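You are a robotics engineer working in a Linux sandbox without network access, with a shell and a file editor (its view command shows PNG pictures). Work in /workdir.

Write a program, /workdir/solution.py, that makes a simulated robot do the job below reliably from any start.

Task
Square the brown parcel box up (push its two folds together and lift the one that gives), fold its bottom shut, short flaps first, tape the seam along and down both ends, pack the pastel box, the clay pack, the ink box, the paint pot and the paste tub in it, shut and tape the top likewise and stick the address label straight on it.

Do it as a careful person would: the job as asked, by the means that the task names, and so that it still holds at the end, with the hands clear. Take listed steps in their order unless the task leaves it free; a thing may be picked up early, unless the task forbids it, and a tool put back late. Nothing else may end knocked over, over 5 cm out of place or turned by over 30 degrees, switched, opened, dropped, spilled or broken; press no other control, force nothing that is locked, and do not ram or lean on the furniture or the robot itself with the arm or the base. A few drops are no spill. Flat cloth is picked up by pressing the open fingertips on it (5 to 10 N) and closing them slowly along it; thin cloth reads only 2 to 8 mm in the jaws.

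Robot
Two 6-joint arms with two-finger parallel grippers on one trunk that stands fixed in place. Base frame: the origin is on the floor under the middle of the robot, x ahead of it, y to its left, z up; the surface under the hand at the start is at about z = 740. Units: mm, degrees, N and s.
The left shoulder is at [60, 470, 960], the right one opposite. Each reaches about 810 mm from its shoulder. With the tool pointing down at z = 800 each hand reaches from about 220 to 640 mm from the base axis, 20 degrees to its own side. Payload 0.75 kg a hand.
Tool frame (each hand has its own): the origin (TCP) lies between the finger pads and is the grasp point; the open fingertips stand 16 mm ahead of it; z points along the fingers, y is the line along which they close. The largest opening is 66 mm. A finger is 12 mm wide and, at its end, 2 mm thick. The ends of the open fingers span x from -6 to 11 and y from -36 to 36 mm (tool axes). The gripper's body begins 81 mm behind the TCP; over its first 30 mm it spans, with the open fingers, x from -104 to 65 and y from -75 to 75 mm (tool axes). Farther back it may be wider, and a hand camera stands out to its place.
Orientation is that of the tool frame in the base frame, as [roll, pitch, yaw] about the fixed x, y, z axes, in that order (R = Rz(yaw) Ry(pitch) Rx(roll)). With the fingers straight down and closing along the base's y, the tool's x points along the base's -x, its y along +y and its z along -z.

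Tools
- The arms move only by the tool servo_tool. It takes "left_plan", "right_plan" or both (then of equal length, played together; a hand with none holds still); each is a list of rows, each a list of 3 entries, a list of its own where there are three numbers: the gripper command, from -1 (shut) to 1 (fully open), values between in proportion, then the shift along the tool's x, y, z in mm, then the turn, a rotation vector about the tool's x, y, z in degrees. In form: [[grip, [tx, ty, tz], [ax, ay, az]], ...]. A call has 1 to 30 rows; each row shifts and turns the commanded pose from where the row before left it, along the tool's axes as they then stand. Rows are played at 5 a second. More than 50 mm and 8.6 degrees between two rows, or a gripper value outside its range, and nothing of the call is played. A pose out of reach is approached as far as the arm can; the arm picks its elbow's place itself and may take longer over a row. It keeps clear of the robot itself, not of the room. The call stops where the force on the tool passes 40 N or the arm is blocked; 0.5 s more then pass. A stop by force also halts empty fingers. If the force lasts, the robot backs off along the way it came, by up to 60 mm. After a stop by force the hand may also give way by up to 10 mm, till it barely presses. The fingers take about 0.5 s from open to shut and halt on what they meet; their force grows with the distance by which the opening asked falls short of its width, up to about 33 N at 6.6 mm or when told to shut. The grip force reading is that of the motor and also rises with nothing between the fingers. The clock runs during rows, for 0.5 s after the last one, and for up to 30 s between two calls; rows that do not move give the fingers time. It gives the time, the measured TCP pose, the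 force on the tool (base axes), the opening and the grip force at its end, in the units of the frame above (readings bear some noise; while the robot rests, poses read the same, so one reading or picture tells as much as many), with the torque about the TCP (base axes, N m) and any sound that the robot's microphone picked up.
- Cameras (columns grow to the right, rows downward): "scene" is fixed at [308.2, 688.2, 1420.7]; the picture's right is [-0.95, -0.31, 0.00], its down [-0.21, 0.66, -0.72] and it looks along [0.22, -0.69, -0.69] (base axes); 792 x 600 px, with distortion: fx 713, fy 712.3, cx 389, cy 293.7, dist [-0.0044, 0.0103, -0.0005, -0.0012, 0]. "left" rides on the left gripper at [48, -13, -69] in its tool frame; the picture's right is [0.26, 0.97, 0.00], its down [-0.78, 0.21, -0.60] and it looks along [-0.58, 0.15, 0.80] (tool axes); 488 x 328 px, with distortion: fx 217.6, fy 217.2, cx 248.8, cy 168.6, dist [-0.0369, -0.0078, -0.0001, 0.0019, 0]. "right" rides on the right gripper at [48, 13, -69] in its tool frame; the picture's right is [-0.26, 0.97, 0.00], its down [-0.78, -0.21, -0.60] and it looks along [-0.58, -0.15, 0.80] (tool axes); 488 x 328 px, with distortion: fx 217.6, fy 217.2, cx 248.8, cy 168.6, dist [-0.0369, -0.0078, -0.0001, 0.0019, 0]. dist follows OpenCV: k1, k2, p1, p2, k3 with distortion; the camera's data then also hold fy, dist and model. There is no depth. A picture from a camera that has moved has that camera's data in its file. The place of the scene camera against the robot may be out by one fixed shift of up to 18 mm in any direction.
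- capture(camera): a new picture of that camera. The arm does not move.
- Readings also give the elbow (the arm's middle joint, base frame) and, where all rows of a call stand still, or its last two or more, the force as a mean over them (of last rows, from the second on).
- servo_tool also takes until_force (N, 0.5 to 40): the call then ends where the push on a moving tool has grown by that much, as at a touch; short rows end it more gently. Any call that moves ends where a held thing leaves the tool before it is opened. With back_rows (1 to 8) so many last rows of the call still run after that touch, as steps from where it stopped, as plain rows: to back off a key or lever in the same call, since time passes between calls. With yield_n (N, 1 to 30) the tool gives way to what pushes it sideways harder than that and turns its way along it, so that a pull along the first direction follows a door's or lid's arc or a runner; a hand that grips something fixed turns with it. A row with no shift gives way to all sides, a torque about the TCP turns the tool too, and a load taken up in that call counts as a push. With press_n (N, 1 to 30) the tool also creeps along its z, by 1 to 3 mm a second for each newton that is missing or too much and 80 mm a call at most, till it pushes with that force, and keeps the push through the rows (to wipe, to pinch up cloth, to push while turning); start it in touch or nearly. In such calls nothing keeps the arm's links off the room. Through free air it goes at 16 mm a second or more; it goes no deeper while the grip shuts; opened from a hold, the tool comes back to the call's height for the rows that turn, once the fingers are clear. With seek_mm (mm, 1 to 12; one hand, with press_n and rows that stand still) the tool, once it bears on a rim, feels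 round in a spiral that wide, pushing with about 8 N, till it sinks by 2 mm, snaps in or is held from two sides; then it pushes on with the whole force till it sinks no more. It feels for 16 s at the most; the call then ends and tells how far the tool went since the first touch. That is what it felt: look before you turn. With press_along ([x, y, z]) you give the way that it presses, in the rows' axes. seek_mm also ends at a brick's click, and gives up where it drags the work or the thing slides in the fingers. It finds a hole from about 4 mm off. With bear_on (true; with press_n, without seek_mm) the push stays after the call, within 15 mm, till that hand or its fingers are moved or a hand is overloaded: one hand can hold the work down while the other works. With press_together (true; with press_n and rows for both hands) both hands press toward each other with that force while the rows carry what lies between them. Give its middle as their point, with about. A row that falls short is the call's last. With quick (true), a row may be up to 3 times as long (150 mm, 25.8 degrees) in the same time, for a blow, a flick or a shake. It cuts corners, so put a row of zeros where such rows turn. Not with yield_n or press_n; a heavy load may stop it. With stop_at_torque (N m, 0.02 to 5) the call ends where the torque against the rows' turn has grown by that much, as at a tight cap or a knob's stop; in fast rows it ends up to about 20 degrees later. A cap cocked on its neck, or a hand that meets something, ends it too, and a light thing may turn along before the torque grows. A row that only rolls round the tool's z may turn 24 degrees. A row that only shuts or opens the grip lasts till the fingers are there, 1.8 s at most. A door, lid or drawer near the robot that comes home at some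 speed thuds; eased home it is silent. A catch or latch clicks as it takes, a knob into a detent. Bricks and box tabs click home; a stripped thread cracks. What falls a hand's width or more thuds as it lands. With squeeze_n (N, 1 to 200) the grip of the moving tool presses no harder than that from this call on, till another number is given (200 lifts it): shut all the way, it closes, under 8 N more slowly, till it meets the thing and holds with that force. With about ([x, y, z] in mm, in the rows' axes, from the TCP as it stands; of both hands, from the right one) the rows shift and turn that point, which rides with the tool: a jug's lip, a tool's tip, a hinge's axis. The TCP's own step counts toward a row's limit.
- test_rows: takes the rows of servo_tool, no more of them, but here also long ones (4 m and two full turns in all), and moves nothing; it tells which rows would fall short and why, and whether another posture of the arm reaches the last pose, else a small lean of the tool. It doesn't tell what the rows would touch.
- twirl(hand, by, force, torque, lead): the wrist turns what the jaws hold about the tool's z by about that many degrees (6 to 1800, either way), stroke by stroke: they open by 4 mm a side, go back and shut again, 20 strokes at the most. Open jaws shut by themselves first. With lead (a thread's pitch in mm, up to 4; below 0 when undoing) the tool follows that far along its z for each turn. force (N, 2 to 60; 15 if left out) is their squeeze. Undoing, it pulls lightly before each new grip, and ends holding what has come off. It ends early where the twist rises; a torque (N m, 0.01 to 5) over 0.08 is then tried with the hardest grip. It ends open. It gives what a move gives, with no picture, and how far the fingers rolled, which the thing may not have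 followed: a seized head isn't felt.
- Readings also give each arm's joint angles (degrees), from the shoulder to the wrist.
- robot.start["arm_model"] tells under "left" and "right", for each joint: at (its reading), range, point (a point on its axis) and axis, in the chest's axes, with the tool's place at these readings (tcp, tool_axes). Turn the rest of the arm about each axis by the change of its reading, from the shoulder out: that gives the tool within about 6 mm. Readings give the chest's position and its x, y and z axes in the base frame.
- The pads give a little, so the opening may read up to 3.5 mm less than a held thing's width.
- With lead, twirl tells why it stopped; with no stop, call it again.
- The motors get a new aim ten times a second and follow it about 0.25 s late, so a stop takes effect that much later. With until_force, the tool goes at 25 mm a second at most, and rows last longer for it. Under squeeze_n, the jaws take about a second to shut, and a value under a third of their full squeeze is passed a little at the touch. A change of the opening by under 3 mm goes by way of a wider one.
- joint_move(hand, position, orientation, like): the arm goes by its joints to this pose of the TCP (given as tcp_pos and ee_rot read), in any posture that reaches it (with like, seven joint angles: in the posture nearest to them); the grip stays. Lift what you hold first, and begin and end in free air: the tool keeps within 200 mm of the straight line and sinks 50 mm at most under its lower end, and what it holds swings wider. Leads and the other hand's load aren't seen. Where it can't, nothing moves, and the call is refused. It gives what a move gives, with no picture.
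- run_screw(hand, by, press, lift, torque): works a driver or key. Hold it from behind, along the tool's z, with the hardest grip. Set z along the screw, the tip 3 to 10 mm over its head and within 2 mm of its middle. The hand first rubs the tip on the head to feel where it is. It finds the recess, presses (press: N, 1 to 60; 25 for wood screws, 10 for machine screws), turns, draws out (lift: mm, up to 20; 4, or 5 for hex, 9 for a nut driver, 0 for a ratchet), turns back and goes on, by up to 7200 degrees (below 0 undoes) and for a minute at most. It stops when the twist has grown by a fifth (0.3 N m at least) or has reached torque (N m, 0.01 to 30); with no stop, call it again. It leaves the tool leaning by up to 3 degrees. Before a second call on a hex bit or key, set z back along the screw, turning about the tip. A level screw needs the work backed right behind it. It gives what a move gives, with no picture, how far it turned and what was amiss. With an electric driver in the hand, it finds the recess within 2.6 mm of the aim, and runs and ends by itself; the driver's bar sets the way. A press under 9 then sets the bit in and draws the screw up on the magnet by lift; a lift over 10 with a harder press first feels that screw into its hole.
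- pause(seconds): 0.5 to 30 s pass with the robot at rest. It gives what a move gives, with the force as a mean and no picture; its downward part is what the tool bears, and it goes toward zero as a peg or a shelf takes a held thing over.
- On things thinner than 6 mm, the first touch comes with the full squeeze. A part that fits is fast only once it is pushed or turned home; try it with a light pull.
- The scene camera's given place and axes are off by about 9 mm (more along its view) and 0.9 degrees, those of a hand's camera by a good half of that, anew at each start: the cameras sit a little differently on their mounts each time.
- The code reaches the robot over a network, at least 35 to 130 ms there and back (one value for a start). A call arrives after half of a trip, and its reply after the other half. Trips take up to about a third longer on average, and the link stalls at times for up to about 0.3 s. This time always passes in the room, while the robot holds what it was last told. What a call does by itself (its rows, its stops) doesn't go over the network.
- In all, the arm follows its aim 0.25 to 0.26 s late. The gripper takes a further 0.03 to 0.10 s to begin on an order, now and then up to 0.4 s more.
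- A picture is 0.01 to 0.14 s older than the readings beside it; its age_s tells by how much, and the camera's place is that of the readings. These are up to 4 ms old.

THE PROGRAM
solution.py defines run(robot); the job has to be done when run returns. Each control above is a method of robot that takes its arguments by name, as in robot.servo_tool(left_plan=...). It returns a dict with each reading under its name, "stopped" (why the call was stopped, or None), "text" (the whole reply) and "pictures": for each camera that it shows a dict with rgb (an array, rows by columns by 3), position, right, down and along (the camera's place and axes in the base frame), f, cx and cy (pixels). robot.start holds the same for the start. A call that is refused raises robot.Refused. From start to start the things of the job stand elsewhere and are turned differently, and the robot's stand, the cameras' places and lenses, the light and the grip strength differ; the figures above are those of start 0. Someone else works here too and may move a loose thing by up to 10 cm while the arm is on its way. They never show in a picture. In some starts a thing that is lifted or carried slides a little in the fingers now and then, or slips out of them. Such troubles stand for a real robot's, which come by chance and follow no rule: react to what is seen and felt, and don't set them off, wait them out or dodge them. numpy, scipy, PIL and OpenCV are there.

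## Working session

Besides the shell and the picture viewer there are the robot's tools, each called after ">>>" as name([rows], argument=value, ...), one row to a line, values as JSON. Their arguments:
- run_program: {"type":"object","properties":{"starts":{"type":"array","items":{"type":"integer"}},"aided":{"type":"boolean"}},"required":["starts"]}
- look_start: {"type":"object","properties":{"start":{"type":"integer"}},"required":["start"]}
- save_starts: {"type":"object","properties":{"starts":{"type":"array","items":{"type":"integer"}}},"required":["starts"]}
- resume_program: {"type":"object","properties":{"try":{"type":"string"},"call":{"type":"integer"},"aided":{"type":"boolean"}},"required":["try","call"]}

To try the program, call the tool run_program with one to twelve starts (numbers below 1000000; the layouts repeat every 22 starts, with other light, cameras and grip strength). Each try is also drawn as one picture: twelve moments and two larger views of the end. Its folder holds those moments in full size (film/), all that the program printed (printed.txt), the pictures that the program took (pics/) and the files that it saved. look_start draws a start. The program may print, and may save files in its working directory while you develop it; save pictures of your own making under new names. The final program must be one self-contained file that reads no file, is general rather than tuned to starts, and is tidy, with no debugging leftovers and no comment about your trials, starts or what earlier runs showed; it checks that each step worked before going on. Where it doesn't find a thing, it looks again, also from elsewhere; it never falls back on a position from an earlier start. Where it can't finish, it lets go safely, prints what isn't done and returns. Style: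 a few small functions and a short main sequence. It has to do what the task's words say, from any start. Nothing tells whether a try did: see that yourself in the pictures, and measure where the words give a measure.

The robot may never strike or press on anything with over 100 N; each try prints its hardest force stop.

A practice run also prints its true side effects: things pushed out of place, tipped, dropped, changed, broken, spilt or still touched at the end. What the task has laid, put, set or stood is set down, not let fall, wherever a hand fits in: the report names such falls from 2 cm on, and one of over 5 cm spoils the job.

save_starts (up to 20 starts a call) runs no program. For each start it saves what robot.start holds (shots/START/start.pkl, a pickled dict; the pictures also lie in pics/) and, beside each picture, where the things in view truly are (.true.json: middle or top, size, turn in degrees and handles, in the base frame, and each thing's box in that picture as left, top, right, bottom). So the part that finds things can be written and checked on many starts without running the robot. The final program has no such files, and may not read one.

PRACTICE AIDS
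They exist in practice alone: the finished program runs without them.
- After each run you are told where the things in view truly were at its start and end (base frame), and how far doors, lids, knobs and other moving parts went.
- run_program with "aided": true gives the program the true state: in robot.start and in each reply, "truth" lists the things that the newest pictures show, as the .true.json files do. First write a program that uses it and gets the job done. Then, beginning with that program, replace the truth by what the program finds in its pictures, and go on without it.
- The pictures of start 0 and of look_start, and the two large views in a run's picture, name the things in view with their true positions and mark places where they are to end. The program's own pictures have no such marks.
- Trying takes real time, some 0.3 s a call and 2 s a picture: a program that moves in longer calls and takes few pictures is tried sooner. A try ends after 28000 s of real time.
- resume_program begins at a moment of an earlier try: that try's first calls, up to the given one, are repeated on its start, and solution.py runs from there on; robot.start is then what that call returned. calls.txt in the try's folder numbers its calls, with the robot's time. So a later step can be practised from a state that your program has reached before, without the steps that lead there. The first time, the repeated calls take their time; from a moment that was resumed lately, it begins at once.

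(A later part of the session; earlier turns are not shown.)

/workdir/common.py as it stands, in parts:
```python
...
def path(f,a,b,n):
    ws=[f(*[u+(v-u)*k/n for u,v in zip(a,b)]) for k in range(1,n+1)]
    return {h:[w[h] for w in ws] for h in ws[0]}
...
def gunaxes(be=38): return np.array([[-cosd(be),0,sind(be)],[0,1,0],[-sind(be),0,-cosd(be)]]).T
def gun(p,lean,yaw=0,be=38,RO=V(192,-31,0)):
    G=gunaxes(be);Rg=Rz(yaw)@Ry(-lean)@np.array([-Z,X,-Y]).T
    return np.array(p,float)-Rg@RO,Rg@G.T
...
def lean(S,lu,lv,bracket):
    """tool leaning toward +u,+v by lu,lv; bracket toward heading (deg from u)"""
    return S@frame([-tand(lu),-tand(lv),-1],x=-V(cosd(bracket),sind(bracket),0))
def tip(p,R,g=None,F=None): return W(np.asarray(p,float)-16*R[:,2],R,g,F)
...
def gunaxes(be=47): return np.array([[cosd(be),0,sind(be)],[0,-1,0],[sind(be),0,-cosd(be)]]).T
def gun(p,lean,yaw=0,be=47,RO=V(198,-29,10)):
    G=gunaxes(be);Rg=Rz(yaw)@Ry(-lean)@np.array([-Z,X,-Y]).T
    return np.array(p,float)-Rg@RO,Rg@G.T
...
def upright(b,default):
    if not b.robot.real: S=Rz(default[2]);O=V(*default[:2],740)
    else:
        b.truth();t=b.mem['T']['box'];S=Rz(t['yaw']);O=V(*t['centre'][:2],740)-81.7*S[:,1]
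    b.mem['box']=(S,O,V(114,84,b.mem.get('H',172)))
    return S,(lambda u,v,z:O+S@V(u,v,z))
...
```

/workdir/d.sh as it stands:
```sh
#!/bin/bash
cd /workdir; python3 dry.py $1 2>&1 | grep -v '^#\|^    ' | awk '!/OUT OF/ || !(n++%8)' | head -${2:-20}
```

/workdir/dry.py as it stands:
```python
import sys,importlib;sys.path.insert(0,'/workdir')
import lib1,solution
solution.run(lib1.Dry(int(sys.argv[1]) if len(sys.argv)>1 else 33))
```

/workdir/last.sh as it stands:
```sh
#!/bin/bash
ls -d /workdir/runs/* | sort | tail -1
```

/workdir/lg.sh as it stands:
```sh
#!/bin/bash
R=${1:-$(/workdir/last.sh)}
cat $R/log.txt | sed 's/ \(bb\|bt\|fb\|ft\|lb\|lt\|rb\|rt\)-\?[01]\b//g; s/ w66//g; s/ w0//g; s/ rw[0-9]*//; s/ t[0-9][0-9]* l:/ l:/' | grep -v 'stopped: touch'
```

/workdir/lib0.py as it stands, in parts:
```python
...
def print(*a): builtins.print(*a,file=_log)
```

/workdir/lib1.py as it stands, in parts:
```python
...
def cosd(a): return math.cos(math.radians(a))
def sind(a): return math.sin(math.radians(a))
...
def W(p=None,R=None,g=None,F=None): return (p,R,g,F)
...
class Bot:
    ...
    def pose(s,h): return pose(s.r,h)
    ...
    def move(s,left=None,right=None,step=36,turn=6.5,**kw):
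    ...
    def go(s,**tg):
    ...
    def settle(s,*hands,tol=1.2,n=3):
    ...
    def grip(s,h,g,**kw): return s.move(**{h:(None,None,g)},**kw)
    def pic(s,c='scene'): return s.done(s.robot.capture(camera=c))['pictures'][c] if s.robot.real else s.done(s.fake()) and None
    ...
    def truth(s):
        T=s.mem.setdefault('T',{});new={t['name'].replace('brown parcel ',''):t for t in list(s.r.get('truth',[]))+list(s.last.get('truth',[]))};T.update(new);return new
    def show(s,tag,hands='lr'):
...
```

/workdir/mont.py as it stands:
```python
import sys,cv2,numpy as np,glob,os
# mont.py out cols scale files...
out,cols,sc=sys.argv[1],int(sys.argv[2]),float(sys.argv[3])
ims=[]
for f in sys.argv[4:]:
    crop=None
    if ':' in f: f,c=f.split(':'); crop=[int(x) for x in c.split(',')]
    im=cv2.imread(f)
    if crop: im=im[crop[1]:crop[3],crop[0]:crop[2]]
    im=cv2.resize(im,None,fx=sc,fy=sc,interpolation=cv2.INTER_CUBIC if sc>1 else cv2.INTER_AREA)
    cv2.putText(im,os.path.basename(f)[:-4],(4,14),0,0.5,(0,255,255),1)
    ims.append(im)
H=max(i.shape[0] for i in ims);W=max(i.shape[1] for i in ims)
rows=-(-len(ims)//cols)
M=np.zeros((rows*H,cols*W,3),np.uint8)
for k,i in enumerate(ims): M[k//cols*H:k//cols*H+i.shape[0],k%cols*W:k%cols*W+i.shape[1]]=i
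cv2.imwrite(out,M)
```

>>> resume_program(try="062_start33", call=390, aided=true)

```text
start 33: the program ran to its end; ended at 729 s after 58 calls; force stops 0; side effects: pc carton back top is still touched; pc carton front top is still touched; picture: runs/067_start33/film.png
truly, at the start (base frame, mm): brown parcel box middle [465.0, -25.0, 742.0], turned -90.0 degrees; pastel box middle [524.0, 411.0, 757.0], turned 19.0 degrees; brown parcel box inside top [425.0, -25.0, 823.0], turned -90.0 degrees; clay pack middle [508.0, 320.0, 760.0], turned 19.0 degrees; ink box middle [529.0, 243.0, 773.0], turned 19.0 degrees; paint pot middle [607.0, 355.0, 769.0], turned 109.0 degrees; paste tub middle [619.0, 274.0, 764.0], turned 109.0 degrees; address label middle [679.0, -180.0, 815.0], turned -90.0 degrees; goods tray middle [550.0, 335.0, 745.0], turned 19.0 degrees; brown parcel box front bottom flap middle [379.0, -25.0, 742.0], turned to 0.0 degrees (shut 90.0, open 0.0); brown parcel box left bottom flap middle [383.0, 5.0, 748.0], turned to 0.0 degrees (shut 90.0, open 0.0); brown parcel box back bottom flap middle [379.0, -185.0, 751.0], turned to 0.0 degrees (shut 90.0, open 0.0); brown parcel box right bottom flap middle [383.0, -215.0, 745.0], turned to -0.0 degrees (shut 90.0, open 0.0); brown parcel box left wall middle [465.0, 5.0, 748.0], turned to 2.0 degrees (shut 90.0, open 0.0); brown parcel box back wall middle [465.0, -185.0, 751.0], turned to 178.0 degrees (shut 90.0, open 0.0); brown parcel box right wall middle [465.0, -215.0, 745.0], turned to 2.0 degrees (shut 90.0, open 0.0)
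truly, at the end (base frame, mm): brown parcel box middle [441.0, 48.0, 787.0], turned -32.0 degrees; address label middle [679.0, -180.0, 815.0], turned -90.0 degrees; brown parcel box left top flap middle [338.0, 16.0, 829.0], turned to 90.0 degrees (shut 90.0, open 0.0); brown parcel box front top flap middle [420.0, 14.0, 833.0], turned to 90.3 degrees (shut 90.0, open 0.0); brown parcel box back top flap middle [377.0, -57.0, 834.0], turned to 89.1 degrees (shut 90.0, open 0.0); brown parcel box right top flap middle [459.0, -59.0, 829.0], turned to 90.0 degrees (shut 90.0, open 0.0); brown parcel box back wall middle [355.0, -91.0, 787.0], turned to 90.2 degrees (shut 90.0, open 0.0); brown parcel box right wall middle [493.0, -80.0, 787.0], turned to 89.8 degrees (shut 90.0, open 0.0); red tape gun middle [512.0, -384.0, 769.0], turned 1.0 degrees; label feeder middle [705.0, -180.0, 777.0], turned -90.0 degrees; goods tray middle [550.0, 335.0, 745.0], turned 19.0 degrees
truly, parts that move: brown parcel box front bottom flap turns from 90 (shut) to 0 (open) degrees: 0 at the start, 0 to 90.2 on the way, 90 at the end; brown parcel box left bottom flap turns from 90 (shut) to 0 (open) degrees: 0 at the start, 0 to 89.9 on the way, 89.7 at the end; brown parcel box back bottom flap turns from 90 (shut) to 0 (open) degrees: 0 at the start, 0 to 90 on the way, 90 at the end; brown parcel box right bottom flap turns from 90 (shut) to 0 (open) degrees: -0 at the start, -0 to 89.9 on the way, 89.7 at the end; brown parcel box left wall turns from 90 (shut) to 0 (open) degrees: 2 at the start, 2 to 89.9 on the way, 89.9 at the end; brown parcel box back wall turns from 90 (shut) to 0 (open) degrees: 178 at the start, 90.1 to 178 on the way, 90.2 at the end; brown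 parcel box right wall turns from 90 (shut) to 0 (open) degrees: 2 at the start, 2 to 89.9 on the way, 89.8 at the end; brown parcel box back top flap turns from 90 (shut) to 0 (open) degrees: -0.4 at the start, -9.6 to 90.3 on the way, 89.1 at the end
```

```bash
cd /workdir; ./lg.sh
```

```text
[380.1  26.8 740. ]
#400 shifted l:[484 105 1004] e[0 -2 8] F[8 -5 0] r:[332 -150 999] e[1 -2 5] F[0 1 -3] | box[441 51 787] y-30 t90 fb90 lb90 lw90 rb90
[400.1 -19.8 740. ]
  WARN #401 box left [91 76 61 49 37 28 19 12  7  4  1  0  0  1  2  5  8 12 16 21 28 35 43 52 61 71]
#402 at l:[275 45 895] e[4 1 9] F[0 -2 2] r:[519 -88 900] e[1 2 10] F[2 0 2] | box[441 51 787] y-30 t90 fb90 lb90 lw90 rb90
#403 0 l:[288 34 893] e[2 -1 7] F[-1 5 1] r:[505 -80 898] e[2 1 8] F[9 5 0] | box[441 51 787] y-30 t90 fb90 lb90 lt3 lw90 rb90
#404 12 l:[298 28 893] e[1 0 7] F[-5 6 0] r:[495 -75 897] e[3 0 8] F[13 3 0] | box[441 51 787] y-30 t90 fb90 lb90 lt14 lw90 rb90 rt13
#405 35 l:[316 17 885] e[1 -1 6] F[-7 8 2] r:[480 -68 892] e[7 -4 10] F[11 2 1] | box[441 51 787] y-30 t90 fb90 lb90 lt37 lw90 rb90 rt31
#406 60 l:[330 8 868] e[0 -1 7] F[-5 7 4] r:[466 -60 876] e[7 -4 11] F[11 4 2] | box[441 51 787] y-30 t90 fb90 lb90 lt66 lw90 rb90 rt58
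#407 85 l:[341 5 847] e[4 0 8] F[-1 3 6] r:[461 -55 859] e[10 -3 17] F[5 0 16] | box[441 51 787] y-30 t90 bt-5 fb90 lb90 lt93 lw90 rb90 rt78
#408 106 l:[342 4 828] e[5 -1 9] F[0 2 6] r:[461 -54 832] e[9 -2 11] F[2 3 9] | box[441 51 787] y-30 t90 bt-10 fb90 lb90 lt112 lw90 rb90 rt110
#410 short l:[333 10 831] e[4 0 7] F[2 -5 0] r:[450 -68 927] e[2 0 8] F[5 5 -1] | box[440 47 787] y-32 t90 fb90 lb90 lt113 lw90 rb90 rt56
[396.7 -22.3 740. ]
#417 two l:[333 11 832] e[4 1 8] F[3 -2 0] r:[395 -36 819] e[4 -2 0] F[2 1 4] | box[440 47 787] y-32 t90 bb90 bt-2 fb90 lb90 lt112 lw90 rt112
#419 left out l:[255 56 900] e[3 -1 7] F[0 -5 -2] r:[395 -36 818] e[4 -2 0] F[1 0 6] | box[440 47 787] y-32 t90 bb90 bt-2 fb90 lt101 rb90 rt113
#423 grip l:[363 91 889] e[0 -4 9] F[-5 6 10] w2 r:[394 -36 818] e[4 -2 -1] F[3 2 5] | box[440 48 787] y-32 t90 bb90 bt-2 fb90 ft-2 lt101 rb90 rt113
#424 25 l:[351 72 885] e[0 -4 9] F[-4 9 16] w2 r:[394 -36 817] e[4 -2 -2] F[3 3 4] | box[440 48 787] y-32 t90 bb90 bt-2 fb90 ft22 lt101 rb90 rt114
#425 58 l:[337 50 864] e[-1 -5 8] F[-2 6 15] w2 r:[394 -36 817] e[4 -3 -2] F[2 3 5] | box[440 48 787] y-32 t90 bb90 bt-2 fb90 ft58 lt101 rb90 rt114
#426 right out l:[337 50 864] e[-1 -6 8] F[-3 7 15] w2 r:[394 -46 960] e[0 -1 8] F[1 1 -2] | box[440 48 787] y-32 t90 bb90 fb90 ft58 lb90 lt88 rt88
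#428 at l:[336 48 860] e[-1 -6 7] F[-2 3 16] w3 r:[351 -125 900] e[2 -2 6] F[2 0 2] | box[440 48 787] y-32 t90 bb90 fb90 ft63 lb90 lt88 rt88
#429 0 l:[336 48 860] e[-1 -6 7] F[-2 3 18] w3 r:[361 -109 901] e[2 -2 6] F[-4 -4 0] | box[440 48 787] y-32 t90 bb90 fb90 ft63 lb90 lt88 rt88
#430 12 l:[337 48 860] e[0 -6 7] F[-2 4 16] w3 r:[369 -98 901] e[3 0 6] F[-7 -8 2] | box[440 48 787] y-32 t90 bb90 bt14 fb90 ft64 lb90 lt88 rt88
#431 35 l:[336 48 859] e[-1 -6 6] F[-2 4 16] w3 r:[379 -82 893] e[2 -3 7] F[-4 -8 4] | box[440 48 787] y-32 t90 bb90 bt35 fb90 ft64 lb90 lt88 rt88
#432 60 l:[336 48 859] e[-1 -6 6] F[-3 4 16] w3 r:[388 -66 874] e[2 -3 5] F[-6 -8 6] | box[440 48 787] y-32 t90 bb90 bt63 ft64 lb90 lt88 rt88
#433 80 l:[336 48 859] e[-1 -6 6] F[0 1 16] w3 r:[393 -59 856] e[2 -2 5] F[-3 -5 6] | box[440 48 787] y-32 t90 bb90 bt88 ft64 lb90 lt90 rt90
#434 92 l:[337 48 859] e[0 -6 6] F[1 -2 15] w3 r:[400 -55 853] e[-21 19 15] F[-14 -7 21] | box[440 48 787] y-32 t90 bb90 bt90 ft64 lb90 lt90 rt90
  WARN #437 {'left stand': (-1, 2)}
#437 left out l:[302 76 888] e[4 -2 7] F[0 -3 -3] w16 r:[401 -55 853] e[-20 19 15] F[-12 -4 20] | box[441 48 787] y-32 t90 bb90 bt90 ft36 lt90 rb90 rt90
  WARN #438 {'left stand': (-1, 0)}
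#440 at l:[384 42 914] e[2 0 10] F[2 -1 2] w49 r:[402 -55 853] e[-19 20 15] F[-11 -3 20] | box[441 48 787] y-32 t90 bb90 bt90 ft36 lt90 rb90 rt90
#441 35 l:[376 28 903] e[3 0 9] F[-3 5 1] w49 r:[402 -55 853] e[-19 20 15] F[-11 -4 19] | box[441 48 787] y-32 t90 bb90 bt90 ft36 lt90 rb90 rt90
#442 55 l:[370 16 891] e[5 2 10] F[0 3 4] w50 r:[402 -55 853] e[-19 19 15] F[-12 -5 20] | box[441 48 787] y-32 t90 bb90 bt90 ft54 lt90 rb90 rt90
#443 75 l:[365 8 872] e[5 2 9] F[0 3 6] w50 r:[402 -55 853] e[-19 19 15] F[-11 -3 20] | box[441 48 787] y-32 t90 bb90 bt90 ft75 lt90 rb90 rt90
#444 92 l:[363 6 857] e[5 2 11] F[-1 2 14] w49 r:[402 -55 853] e[-19 19 15] F[-11 -2 20] | box[441 48 787] y-32 t90 bb90 bt90 ft90 lb90 lt90 rt90
#445 across l:[361 1 852] e[4 -1 11] F[0 1 14] w49 r:[402 -55 853] e[-19 20 15] F[-11 -2 19] | box[441 48 787] y-32 t90 bb90 bt90 ft90 lb90 lt90 rt90
#447 held l:[361 1 852] e[4 -1 11] F[0 1 14] w49 r:[408 -107 920] e[2 2 6] F[4 3 -1] | box[441 48 787] y-32 t90 bb90 bt89 fb90 ft90 lb90 lt90 rt90
```

```bash
cd /workdir; cat >> common.py <<'E'
def gun_grip(b):
    t=b.mem['T'].get('red tape gun') or dict(centre=[512,-384,769],yaw=1)
    Q=Rz(t['yaw']-1);return V(*t['centre'][:2],764)+Q@V(-62,-13,0),Q
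def take_gun(b):
    p,Q=b.mem['gun']=gun_grip(b);RG=Q@gunaxes(5).T;A=b.A['right']
    b.go(right=W(p+V(-30,0,200),Q@gunaxes(20).T,1))
    b.move(right=W(p+Q@V(-10,0,86),RG));b.settle('right');b.pic('right')
    b.move(right=W(p),step=12);b.settle('right');b.grip('right',-1);b.show('grip','r')
    b.move(right=[W(p+Q@V(120*(1-cosd(a)),0,200*sind(a))) for a in(15,30,45,60,70)],step=15)
    b.move(right=W(p+256*Z));b.move(right=W(p+256*Z,Q@gunaxes(25).T))
    G=gunaxes();A.at=G@V(198,-29,10);A.load=(2.2,G@V(90,10,0));b.pic();b.pic('right');b.show('gun','r')
def return_gun(b):
    p,Q=b.mem['gun'];A=b.A['right']
    b.move(right=W(p+256*Z,Q@gunaxes(47).T));b.move(right=W(p+136*Z,Q@gunaxes(30).T));b.move(right=W(p+66*Z))
    A.load=(0,0*Z);A.at=0*Z
    b.move(right=W(p+3*Z),step=8);b.grip('right',1);b.move(right=[W(p+Q@V(-30,0,66)),W(p+Q@V(-50,0,136))]);b.pic();b.show('returned','r');print(b.truth().get('red tape gun'))
def tape(b,S,P,H,first,l0,last):
    u_=S[:,0];psi=math.degrees(math.atan2(u_[1],u_[0]));A=b.A['right'];h=H+4
    def tg(tag):
        b.show(tag,'r');t=b.truth().get('red tape gun');O=P(0,0,0);p,R=b.pose('right')
        print('    roller read',(p+R@A.at-O)@S,'tilt',t and t['tilt'],'T',b.r['right_wrist_torque'])
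    g=lambda u,z,l,F=None,v=8:W(*gun(P(u,v,h+z),l,psi),None,F)
    b.go(right=W(*gun(P(170,-50,h+70),-8,psi)));b.move(right=g(145,30,0));b.pic();b.pic('left');tg('near')
    b.move(right=g(145,-first,l0),step=15);b.move(right=g(126,-first,l0),step=6)
    b.move(right=g(125,-first,l0,-4.5*u_),left=W(F=-12*Z+2*u_));b.pic();tg('wall')
    b.move(right=[g(125,-16,l0),g(124,9,-10,-1*u_),g(120,14,-10,0*Z),g(103,14,-10)],step=5);tg('over');b.move(right=[g(103,0,-10),g(103,0,-10,-12*Z),g(70,0,-5)],step=5);tg('12')
    b.move(right=[g(70,0,-5,-9*Z),g(40,0,0)],step=5);b.pic('left');tg('9')
    RL=lean(S,-10,40,-100)
    b.move(left=W(P(-60,0,h+54),F=0*Z))
    b.move(left=tip(P(-30,50,h+39),RL,0));b.move(left=tip(P(-30,48,h-8),RL,F=-10*Z),step=10)
    b.move(right=[g(40,0,0,-12*Z),g(-30,0,0)],step=6);tg('mid');b.move(right=g(-98,0,0),step=6);b.pic();tg('end')
    b.move(right=[g(-98,0,0,0*Z),g(-104,10,0),g(-112,8,50)],step=5,turn=4);tg('turned')
    b.move(right=[g(-130,-4,52,v=0),g(-130,-31,56,v=0)],step=5);tg('round')
    b.move(right=g(-125,-31,56,4.5*u_,0),left=W(F=-10*Z-2*u_));tg('wall')
    b.move(right=g(-125,-last,56,v=0),step=4);b.pic();tg('down')
    for l in (50,44,38,32,26):
        r=b.move(right=g(-125,-last-1,l,3*u_,0),turn=3)
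        if 'snap' in r['text']: break
    tg(l)
    b.move(right=g(-140,-last-3,l,0*Z),left=W(F=-10*Z),step=6);b.move(right=g(-150,-last+10,20),left=[W(F=0*Z),W(P(-30,110,h+54))]);b.move(right=g(-150,30,0,v=-40),left=W(V(330,280,1000)));b.pic()
    b.move(right=g(0,60,0,v=-150));b.pic();tg('free')
E
cat > solution.py <<'E'
import sys,time; sys.path.insert(0,'/workdir')
from common import *
@safe
def run(robot):
    b=Bot(robot,('067_start33',448));b.mem['H']=95
    S,P=upright(b,(397,-22,-32));print(P(0,0,0))
    take_gun(b)
    tape(b,S,P,91,46,-3,56)
    b.go(left=W(P(-230,20,160),lean(S,-45,0,0),1));b.pic('left')
E
./d.sh 33
```

```text
[397. -22. 740.]
```

>>> resume_program(try="067_start33", call=448, aided=true)

```text
start 33: the program ran to its end; ended at 838 s after 53 calls; force stops 0; side effects: pc gun is still touched; picture: runs/068_start33/film.png
truly, at the start (base frame, mm): brown parcel box middle [465.0, -25.0, 742.0], turned -90.0 degrees; pastel box middle [524.0, 411.0, 757.0], turned 19.0 degrees; brown parcel box inside top [425.0, -25.0, 823.0], turned -90.0 degrees; clay pack middle [508.0, 320.0, 760.0], turned 19.0 degrees; ink box middle [529.0, 243.0, 773.0], turned 19.0 degrees; paint pot middle [607.0, 355.0, 769.0], turned 109.0 degrees; paste tub middle [619.0, 274.0, 764.0], turned 109.0 degrees; address label middle [679.0, -180.0, 815.0], turned -90.0 degrees; goods tray middle [550.0, 335.0, 745.0], turned 19.0 degrees; brown parcel box front bottom flap middle [379.0, -25.0, 742.0], turned to 0.0 degrees (shut 90.0, open 0.0); brown parcel box left bottom flap middle [383.0, 5.0, 748.0], turned to 0.0 degrees (shut 90.0, open 0.0); brown parcel box back bottom flap middle [379.0, -185.0, 751.0], turned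 to 0.0 degrees (shut 90.0, open 0.0); brown parcel box right bottom flap middle [383.0, -215.0, 745.0], turned to -0.0 degrees (shut 90.0, open 0.0); brown parcel box left wall middle [465.0, 5.0, 748.0], turned to 2.0 degrees (shut 90.0, open 0.0); brown parcel box back wall middle [465.0, -185.0, 751.0], turned to 178.0 degrees (shut 90.0, open 0.0); brown parcel box right wall middle [465.0, -215.0, 745.0], turned to 2.0 degrees (shut 90.0, open 0.0)
truly, at the end (base frame, mm): brown parcel box middle [472.0, 150.0, 787.0], turned -53.0 degrees; address label middle [679.0, -180.0, 815.0], turned -90.0 degrees; red tape gun middle [342.0, -186.0, 1017.0], turned -139.0 degrees; brown parcel box back top flap middle [365.0, 67.0, 862.0], turned to 44.8 degrees (shut 90.0, open 0.0); brown parcel box left top flap middle [364.0, 156.0, 831.0], turned to 86.9 degrees (shut 90.0, open 0.0); brown parcel box left wall middle [339.0, 188.0, 787.0], turned to 89.8 degrees (shut 90.0, open 0.0); brown parcel box back wall middle [343.0, 50.0, 787.0], turned to 90.2 degrees (shut 90.0, open 0.0); brown parcel box front top flap middle [449.0, 132.0, 861.0], turned to 45.7 degrees (shut 90.0, open 0.0); brown parcel box right top flap middle [451.0, 43.0, 831.0], turned to 86.8 degrees (shut 90.0, open 0.0); brown parcel box right wall middle [476.0, 11.0, 787.0], turned to 89.8 degrees (shut 90.0, open 0.0); goods tray middle [550.0, 335.0, 745.0], turned 19.0 degrees
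truly, parts that move: brown parcel box front bottom flap turns from 90 (shut) to 0 (open) degrees: 0 at the start, 0 to 0 on the way, 0 at the end; brown parcel box left bottom flap turns from 90 (shut) to 0 (open) degrees: 0 at the start, 0 to 0 on the way, 0 at the end; brown parcel box back bottom flap turns from 90 (shut) to 0 (open) degrees: 0 at the start, 0 to 90 on the way, 90 at the end; brown parcel box right bottom flap turns from 90 (shut) to 0 (open) degrees: -0 at the start, -0 to -0 on the way, -0 at the end; brown parcel box left wall turns from 90 (shut) to 0 (open) degrees: 2 at the start, 2 to 89.8 on the way, 89.8 at the end; brown parcel box back wall turns from 90 (shut) to 0 (open) degrees: 178 at the start, 90.1 to 178 on the way, 90.2 at the end; brown parcel box right wall turns from 90 (shut) to 0 (open) degrees: 2 at the start, 2 to 89.9 on the way, 89.8 at the end; brown parcel box front top flap turns from 90 (shut) to 0 (open) degrees: -0.4 at the start, -2.9 to 90.3 on the way, 45.7 at the end
```

```bash
cd /workdir; ./lg.sh | sed 's/ [a-z][bt]90//g'; ls $(./last.sh)/pics | grep png | tail -22
```

```text
[397.7 -21.3 740. ]
#458 grip t746 r:[453 -397 766] e[3 0 2] F[0 0 -1] w22 | box[441 48 787] y-32 t90 bt89
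#463 gun t753 r:[450 -400 1014] e[0 -2 -6] F[6 1 -4] w22 | box[441 48 787] y-32 t90 bt89
#467 near t760 r:[552 -98 1067] e[-2 0 4] F[-3 0 -3] w22 | box[441 48 787] y-32 t90 bt89
    roller read [139.8   9.5 129.5] tilt 96 T [-0.02, 0.19, 0.04]
#471 wall t766 r:[544 -92 991] e[-2 1 5] F[9 0 -6] w24 | box[441 48 787] y-32 t90 bt89
    roller read [111.1  13.3  56.9] tilt 97 T [-0.68, -1.38, -0.27]
#472 over t770 r:[559 -108 1047] e[11 -14 8] F[11 2 0] w22 | box[441 48 787] y-32 t90 bt89
    roller read [121.8   8.9 115.9] tilt 98 T [-0.21, -0.17, 0.05]
  #473 heard: rip
#473 12 t775 r:[524 -98 1001] e[18 -31 -29] F[12 2 -4] w22 | box[441 48 787] y-32 t90 bt89
    roller read [124.3 -25.2  64. ] tilt 93 T [-0.45, -0.51, -0.03]
  #474 heard: snap, rip, rip
#475 9 t778 r:[497 -81 1015] e[31 -38 -18] F[15 1 -4] w23 | box[441 48 787] y-32 t90 bt89
    roller read [109.7 -19.4  76. ] tilt 94 T [-0.68, -1.19, -0.1]
#479 mid t789 r:[446 -48 1006] e[40 -43 -27] F[14 1 -5] w23 | box[446 110 787] y-47 t90 bt52
    roller read [ 50.7 -23.6  67.9] tilt 92 T [-0.76, -1.1, -0.2]
  stopped: stopped in row 11 (right hand): the arm was blocked; the commanded pose is now the measured one
#481 end t792 r:[436 -45 1011] e[0 0 0] F[1 -2 -2] w22 | box[446 110 787] y-47 t90 bt49
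    roller read [ 53.5 -26.2  73. ] tilt 89 T [-0.11, -0.11, 0.01]
  WARN #482 {'right fast': (-2, 1)}
  #482 heard: snap
#484 turned t808 r:[197 129 1007] e[-3 5 15] F[1 -6 -4] w21 | box[457 124 787] y-61 t90 bt45 ft77 lt89 rt89
    roller read [-117.4   17.4  117.2] tilt 85 T [0.35, 0.38, 0.11]
#485 round t812 r:[164 141 956] e[-4 7 18] F[2 -5 -3] w21 | box[457 124 787] y-61 t90 bt45 ft77 lt89 rt89
    roller read [-137.4   10.8   80.7] tilt 86 T [0.29, 0.36, 0.03]
#486 wall t813 r:[196 132 956] e[25 0 17] F[-1 10 -6] w21 | box[461 126 787] y-60 t90 bt45 ft89 rt98
    roller read [-96.6  13.6  89.1] tilt 86 T [0.33, 0.48, 0.02]
#488 down t816 r:[197 131 933] e[26 -1 20] F[-1 0 -2] w21 | box[461 126 787] y-60 t90 bt45 ft89 rt99
    roller read [-94.3  12.4  68.8] tilt 85 T [0.19, 0.34, -0.25]
#493 26 t823 r:[258 85 981] e[12 -1 12] F[0 8 -4] w21 | box[461 126 787] y-60 t90 bt45 rt100
    roller read [-100.3   10.8   55.1] tilt 80 T [0.07, 0.21, -0.2]
#499 free t831 r:[344 -152 1096] e[-4 3 3] F[4 4 -3] w21 | box[472 150 787] y-53 t90 bt45 ft46 lt87 rt87
    roller read [  -6.6 -145.2  158.2] tilt 79 T [0.21, -0.16, -0.03]
522_left.png
527_right.png
537_scene.png
538_right.png
541_scene.png
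542_left.png
546_scene.png
550_left.png
556_scene.png
563_scene.png
572_scene.png
574_scene.png
576_left.png
```

```bash
cd /workdir; P=runs/068_start33/pics; python3 mont.py v/a.png 3 0.9 $P/537_scene.png:200,0,760,380 $P/541_scene.png:200,0,760,380 $P/546_scene.png:200,0,760,380 $P/538_right.png $P/542_left.png $P/550_left.png; grep -h -A3 'roller' runs/059_start33/log.txt | head -30; cat runs/055_start33/log.txt | cut -c1-200
```

```text
    roller read [100.3   9.3 194.4] tilt 90 T [0.04, 0.1, 0.11]
  #185 heard: rip, rip
#185 12 t319 r:[522 -135 1117] e[5 -21 7] F[5 1 12] w23 | box[465 7 866] y142 t90 bb90 bt1 fb90 lb90 lw90 rb90
    roller read [ 96.9  -8.3 180.5] tilt 89 T [0.33, 0.63, 0.04]
  #186 heard: rip
#187 9 t322 r:[481 -98 1120] e[1 -13 6] F[4 1 9] w23 | box[465 7 866] y142 t90 bb90 bt1 fb90 lb90 lw90 rb90
    roller read [ 51.1  -0.8 181.9] tilt 89 T [0.26, 0.33, 0.01]
  #191 heard: rip, rip
#191 mid t333 r:[428 -59 1120] e[3 -17 6] F[4 2 12] w23 | box[462 3 866] y142 t90 bb90 bt4 fb90 lb90 lw90 rb90
    roller read [-12.3  -3.5 181.9] tilt 89 T [0.15, 0.45, 0.03]
  #192 heard: rip, rip
#193 end t336 r:[378 -13 1120] e[7 -12 6] F[0 -4 11] w23 | box[462 3 866] y142 t90 bb90 bt4 fb90 lb90 lw90 rb90 rw90
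    roller read [-82.4   2.2 181.1] tilt 88 T [0.47, 0.29, -0.01]
#195 turned t347 r:[234 104 1086] e[1 -4 12] F[0 -9 -6] w22 | box[462 3 866] y142 t90 bb90 fb90 lb90 lw90 rb90 rw90
    roller read [-107.7   11.   197. ] tilt 93 T [0.27, 0.3, 0.15]
#196 round t350 r:[203 119 1032] e[2 -2 13] F[0 0 -2] w22 | box[463 2 866] y142 t90 bb90 fb90 lb90 lw90 rb90 rw90
    roller read [-126.4    4.3  158.4] tilt 93 T [0.22, 0.32, 0.09]
  #197 heard: rip
#197 wall t352 r:[209 115 1037] e[3 -3 17] F[-5 15 -4] w23 | box[463 3 866] y142 t90 bb90 fb90 lb90 lw90 rb90 rw90
    roller read [-114.8    6.2  168.2] tilt 95 T [0.67, 0.82, 0.07]
  #198 heard: rip, rip
#198 down t354 r:[211 116 1006] e[5 -3 21] F[-4 4 -2] w23 | box[463 3 866] y142 t90 bb90 fb90 lb90 lw90 rb90 rw90
    roller read [-113.2    7.9  137.7] tilt 95 T [0.49, 0.8, -0.11]
  #200 heard: snap
#200 44 t356 r:[235 96 1026] e[5 -3 14] F[-3 11 -4] w23 | box[463 3 866] y142 t90 bb90 fb90 lb90 lw90 rb90 rw90
    roller read [-111.5    7.2  129.1] tilt 94 T [0.45, 0.41, -0.03]
#206 free t365 r:[354 -191 1158] e[3 -6 5] F[4 3 -3] w22 | box[478 -8 866] y142 t90 bb90 fb90 lb90 lw90 rb90 rw90
    roller read [   4.4 -149.   219.6] tilt 90 T [0.15, -0.08, -0.04]
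#161 grip t286 l:[382 -28 932] e[1 -1 9] F[0 0 15] w49 r:[451 -397 765] e[1 0 1] F[4 0 -1] w22 | box[465 7 866] y142 t90 bb89 fb90 lb90 lw90 rb90 rw90
    gun in tool [ 46.3 -14.9   0.2] -3.0 0 [307.0, 125.0, 58.0] rot [ 0.5 -0.3 -0.8]
#163 15 t287 l:[382 -28 932] e[1 -1 9] F[0 0 14] w49 r:[452 -397 812] e[-2 0 -4] F[2 1 -8] w22 | box[465 7 866] y142 t90 bb89 fb90 lb90 lw90 rb90 rw90
    gun in tool [ 48.  -15.5  10.6] 0.0 15 [307.0, 125.0, 58.0] rot [-0.1  0.4  0.1]
#165 30 t289 l:[382 -28 932] e[1 -1 9] F[0 1 15] w49 r:[464 -398 860] e[-2 -1 -4] F[0 0 -8] w22 | box[465 7 866] y142 t90 bb89 fb90 lb90 lw90 rb90 rw90
    gun in tool [ 46.8 -16.   23.7] -1.0 31 [307.0, 125.0, 58.0] rot [-0.1  0.6 -0.1]
#167 45 t291 l:[382 -28 932] e[1 -1 9] F[0 -1 15] w49 r:[483 -398 901] e[-2 -1 -4] F[1 1 -7] w22 | box[465 7 866] y142 t90 bb89 fb90 lb90 lw90 rb90 rw90
    gun in tool [ 42.7 -15.7  32.7] -1.0 45 [307.0, 125.0, 58.0] rot [-0.1  0.7 -0.3]
#169 60 t292 l:[382 -28 932] e[1 -1 9] F[0 -1 14] w49 r:[508 -398 935] e[-2 -1 -2] F[-5 -1 -5] w22 | box[465 7 866] y142 t90 bb89 fb90 lb90 lw90 rb90 rw90
    gun in tool [ 42.9 -14.7  32.9] -1.0 45 [307.0, 125.0, 58.0] rot [ 0.5  0.6 -0. ]
#171 70 t294 l:[382 -28 932] e[1 -1 9] F[0 -1 15] w49 r:[527 -398 951] e[-2 -1 -1] F[-5 0 -5] w22 | box[465 7 866] y142 t90 bb89 fb90 lb90 lw90 rb90 rw90
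    gun in tool [ 43.6 -16.   33.7] -1.0 45 [307.0, 125.0, 58.0] rot [ 0.4  0.7 -0.1]
#173 lift t295 l:[382 -28 932] e[1 -1 9] F[1 0 14] w49 r:[450 -397 1017] e[0 0 -3] F[7 1 -4] w22 | box[465 7 866] y142 t90 bb89 bt1 fb90 lb90 lw90 rb90 rw90
    gun in tool [ 42.7 -15.   33.9] -1.0 45 [307.0, 125.0, 58.0] rot [ 0.3  1.  -0.1]
#175 tilt t297 l:[382 -28 932] e[1 -1 9] F[1 0 14] w49 r:[448 -398 1016] e[-2 -1 -4] F[5 1 -4] w22 | box[465 7 866] y142 t90 bb89 bt1 fb90 lb90 lw90 rb90 rw90
    gun in tool [ 42.5 -14.8  34. ] -1.0 25 [307.0, 125.0, 58.0] rot [-0.1  1.2  0.1]
#179 near t304 l:[382 -28 932] e[1 -1 9] F[1 0 15] w49 r:[538 -156 1147] e[-4 0 5] F[-5 -3 -7] w22 | box[465 7 866] y142 t90 bb89 bt1 fb90 lb90 lt0 lw90 rb90 rw90
    gun in tool [ 47.1 -19.3  32.4] -134.0 80 [307.0, 125.0, 58.0] rot [1.2 0.6 0.2]
```

View /workdir/v/a.png

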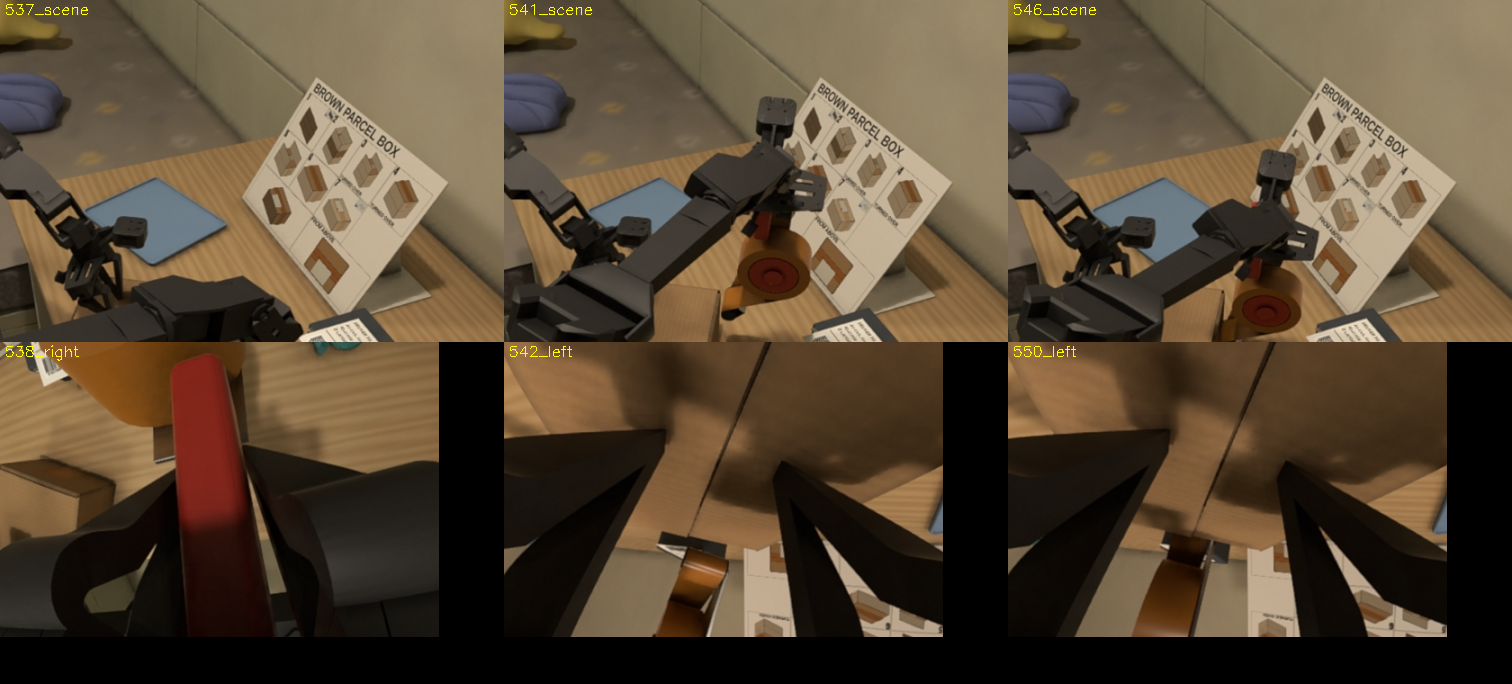

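```bash
cd /workdir; P=runs/068_start33/pics; ls $P | grep png | tail -16 | tr '\n' ' '; Q=runs/059_start33/pics; ls $Q | grep png | tail -8 | tr '\n' ' '; python3 mont.py v/a.png 2 1.5 $P/527_right.png $P/541_scene.png:300,150,700,450 $P/546_scene.png:300,150,700,450 $P/556_scene.png:200,150,600,450; ls v
```

```text
522_left.png 527_right.png 537_scene.png 538_right.png 541_scene.png 542_left.png 546_scene.png 550_left.png 556_scene.png 563_scene.png 572_scene.png 574_scene.png 576_left.png 230_left.png 239_left.png 245_scene.png 257_scene.png 259_scene.png 261_left.png a.png
b.png
sc0.png
sc1.png
sc2.png
sc3.png
sc4.png
```

View /workdir/v/a.png

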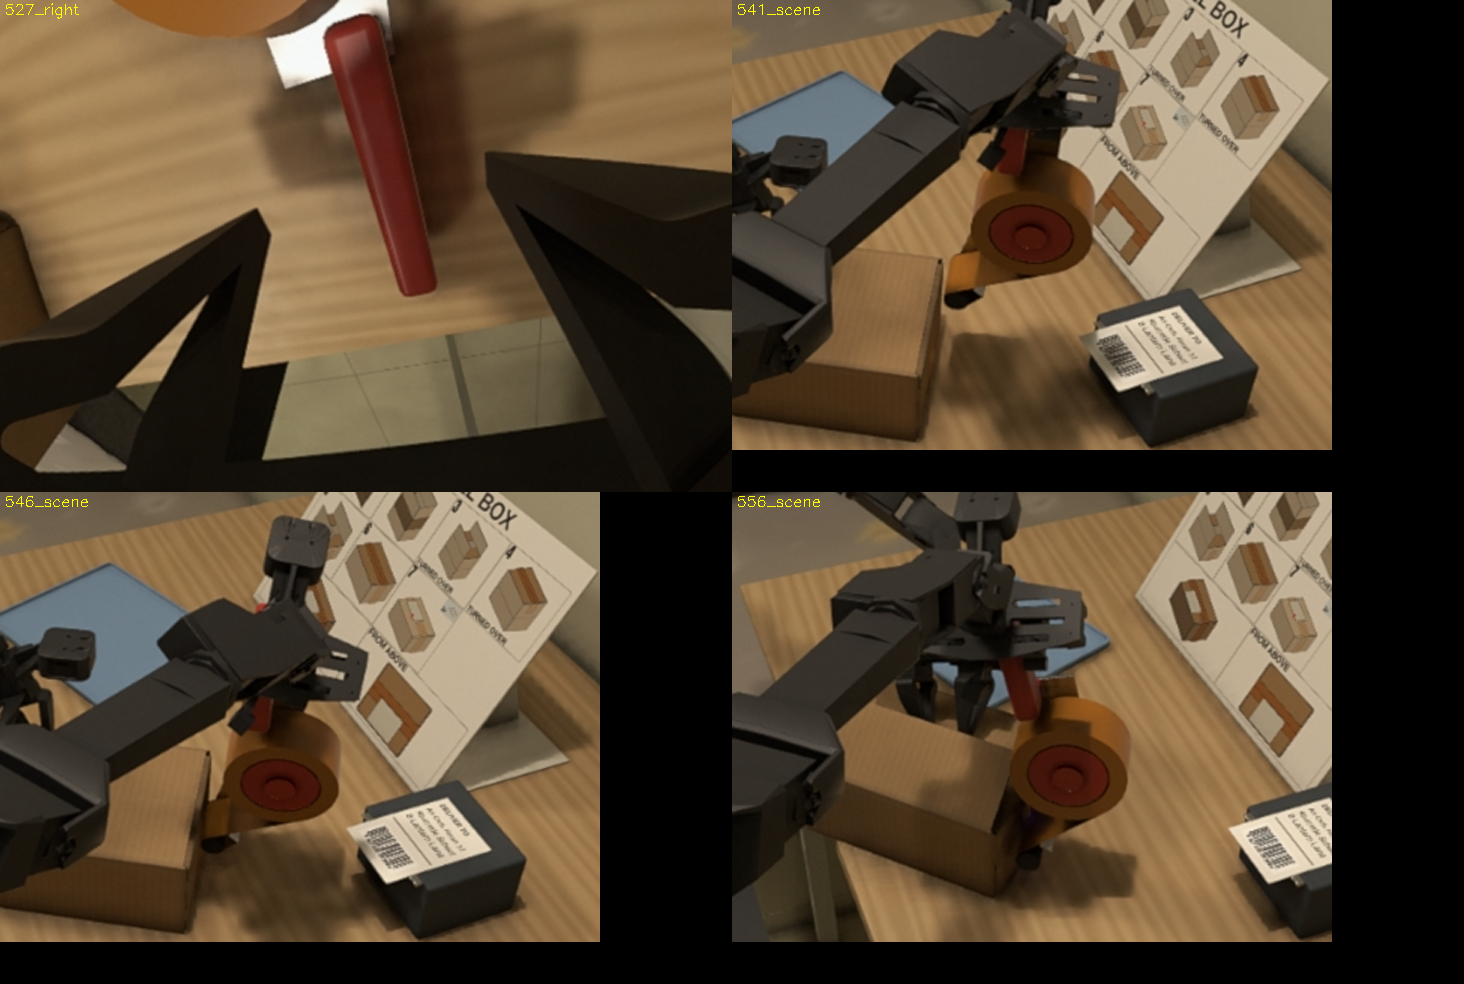

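```bash
cd /workdir; head -8 runs/059_start33/log.txt | cut -c1-150; for r in 056 057 058; do echo == $r; head -24 runs/${r}_start33/log.txt | sed 's/|.*//' ; done; Q=runs/059_start33/pics; python3 mont.py v/a.png 2 1.5 $Q/257_scene.png:200,150,600,450 $Q/259_scene.png:200,150,600,450 $Q/261_left.png $Q/239_left.png
```

```text
  #184 heard: rip, rip
#184 over t314 r:[556 -147 1123] e[0 -2 3] F[10 5 0] w22 | box[465 7 866] y142 t90 bb89 bt1 fb90 lb90 lw90 rb90
    roller read [100.3   9.3 194.4] tilt 90 T [0.04, 0.1, 0.11]
  #185 heard: rip, rip
#185 12 t319 r:[522 -135 1117] e[5 -21 7] F[5 1 12] w23 | box[465 7 866] y142 t90 bb90 bt1 fb90 lb90 lw90 rb90
    roller read [ 96.9  -8.3 180.5] tilt 89 T [0.33, 0.63, 0.04]
  #186 heard: rip
#187 9 t322 r:[481 -98 1120] e[1 -13 6] F[4 1 9] w23 | box[465 7 866] y142 t90 bb90 bt1 fb90 lb90 lw90 rb90
== 056
#181 above t306 l:[382 -28 932] e[1 -1 9] F[0 1 14] w49 r:[592 -198 1140] e[0 -5 6] F[-8 -3 -9] w22 
    roller read [161.5   3.3 216.6] gun in tool [56.1 18.4 12.1] tilt 89 T [-0.02, -0.07, -0.02]
#184 press t310 l:[382 -28 932] e[1 -1 9] F[0 0 17] w49 r:[562 -167 1051] e[-3 4 8] F[11 0 -5] w24 
    roller read [110.    9.9 131.6] gun in tool [55.4 22.2 13.6] tilt 90 T [-0.72, -1.18, -0.11]
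  #185 heard: rip
#185 over t315 l:[382 -28 932] e[1 -1 9] F[0 -1 17] w49 r:[548 -159 1121] e[0 -1 4] F[10 4 0] w22 
    roller read [100.    4.2 198.9] gun in tool [58.5 19.5 15.3] tilt 88 T [0.03, 0.12, 0.11]
#187 top t320 l:[382 -28 932] e[1 -1 9] F[0 0 18] w49 r:[473 -108 1125] e[1 -9 9] F[5 3 6] w22 
    roller read [ 48.7  -2.  193. ] gun in tool [58.6 18.5 15.1] tilt 88 T [0.12, 0.28, 0.03]
#190 left on t328 l:[435 20 933] e[5 5 13] F[-3 4 26] w34 r:[472 -108 1125] e[0 -9 9] F[3 1 5] w22 
    roller read [ 48.6  -2.6 192.5] gun in tool [58.2 18.6 15.8] tilt 88 T [0.13, 0.24, 0.02]
  #191 heard: snap
#193 end t341 l:[433 18 933] e[3 3 13] F[-2 3 25] w33 r:[225 90 1058] e[-3 -2 -1] F[1 -8 -2] w23 
    roller read [-105.3   -1.7  178.9] gun in tool [56.  24.8 17.1] tilt 88 T [-0.13, -0.16, 0.12]
#194 round t344 l:[433 18 933] e[3 3 13] F[-2 2 25] w33 r:[199 111 1051] e[-5 0 16] F[-3 10 -4] w22 
    roller read [-133.7    7.6  176.3] gun in tool [61.4 21.5 18.5] tilt 93 T [0.27, 0.3, -0.13]
  #195 heard: rip
#195 wall t345 l:[433 18 933] e[3 3 13] F[-1 0 25] w32 r:[214 105 1052] e[6 -3 16] F[-3 10 -4] w23 
    roller read [-113.8   10.1  181.3] gun in tool [62.8 14.3 21.8] tilt 95 T [0.85, 0.93, 0.12]
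#198 down t348 l:[433 18 933] e[3 3 13] F[1 0 24] w32 r:[215 104 1014] e[7 -4 18] F[-4 2 -2] w23 
    roller read [-110.7    8.7  145.4] gun in tool [61.1 13.2 25.6] tilt 95 T [0.6, 0.79, -0.27]
  #199 heard: snap
#199 48 t350 l:[433 18 933] e[3 3 13] F[1 0 24] w32 r:[228 94 1023] e[6 -4 12] F[-3 11 -4] w23 
    roller read [-111.     9.   137.3] gun in tool [60.4 13.7 25.6] tilt 93 T [0.41, 0.41, -0.2]
== 057
OUT OF REACH right [ 601.  -181.4 1141.9] 610.8206948818045
  FELL SHORT: right hand out of reach, approached as far as the arm can: row 2 (row 2: the arm is stretched; short by 5.0 mm and 1.0 degrees)
== 058
#181 above t305 l:[382 -28 932] e[1 -1 9] F[2 2 13] w49 r:[580 -170 1132] e[0 -5 5] F[0 1 -1] w22 
    roller read [151.7   2.7 195. ] gun in tool [56.1 17.3 13.8] tilt 88 T [0.01, 0.08, 0.05]
  #184 heard: rip
#184 press t310 l:[382 -28 932] e[1 -1 9] F[-1 -1 16] w49 r:[571 -158 1059] e[-3 2 7] F[12 -1 -4] w23 
    roller read [110.1   9.3 131.2] gun in tool [55.1 22.9 15.4] tilt 89 T [-0.88, -1.01, 0.0]
  #185 heard: rip, rip
#185 over t315 l:[382 -28 932] e[1 -1 9] F[0 -1 18] w49 r:[556 -148 1126] e[0 -2 4] F[10 4 -1] w22 
    roller read [100.5   4.1 194.8] gun in tool [57.9 19.7 15.8] tilt 87 T [0.06, 0.14, 0.09]
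#187 top t320 l:[382 -28 932] e[1 -1 9] F[0 -1 17] w49 r:[479 -96 1125] e[0 -9 1] F[6 3 6] w22 
    roller read [ 48.3  -6.6 184.6] gun in tool [58.3 18.5 16.3] tilt 86 T [0.09, 0.32, 0.02]
#190 left on t328 l:[429 13 933] e[4 5 13] F[-4 4 24] w34 r:[478 -95 1125] e[-1 -9 1] F[3 1 1] w22 
    roller read [ 48.   -7.1 184.7] gun in tool [57.6 18.8 16.5] tilt 86 T [0.21, 0.07, 0.0]
  #191 heard: snap
#191 mid t335 l:[429 13 933] e[4 5 12] F[-4 4 25] w33 r:[347 10 1126] e[-4 -4 1] F[-1 -6 0] w22 
    roller read [-75.1  -4.4 184.7] gun in tool [57.6 21.6 16.4] tilt 86 T [-0.04, -0.05, 0.09]
#193 end t341 l:[428 12 933] e[3 3 13] F[-3 4 24] w33 r:[232 102 1069] e[-4 -2 -1] F[0 -1 0] w23 
    roller read [-109.2   -3.7  176.6] gun in tool [55.3 25.2 17.4] tilt 87 T [-0.29, -0.22, 0.0]
#194 round t345 l:[428 12 933] e[3 3 13] F[-4 3 24] w33 r:[206 128 1035] e[1 0 9] F[2 -10 -5] w22 
    roller read [-127.6    7.1  160.4] gun in tool [57.7 21.9 16.4] tilt 91 T [0.28, 0.31, 0.12]
  #195 heard: rip
#195 wall t346 l:[428 12 933] e[3 3 13] F[2 -1 25] w33 r:[214 122 1043] e[5 -3 18] F[-5 16 -4] w23 
    roller read [-113.2    8.8  173.9] gun in tool [58.  17.6 20.6] tilt 93 T [0.62, 0.75, -0.1]
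  #196 heard: rip
#198 down t349 l:[428 12 933] e[3 3 13] F[3 -1 26] w33 r:[219 121 1006] e[10 -5 20] F[-3 3 -3] w23 
```

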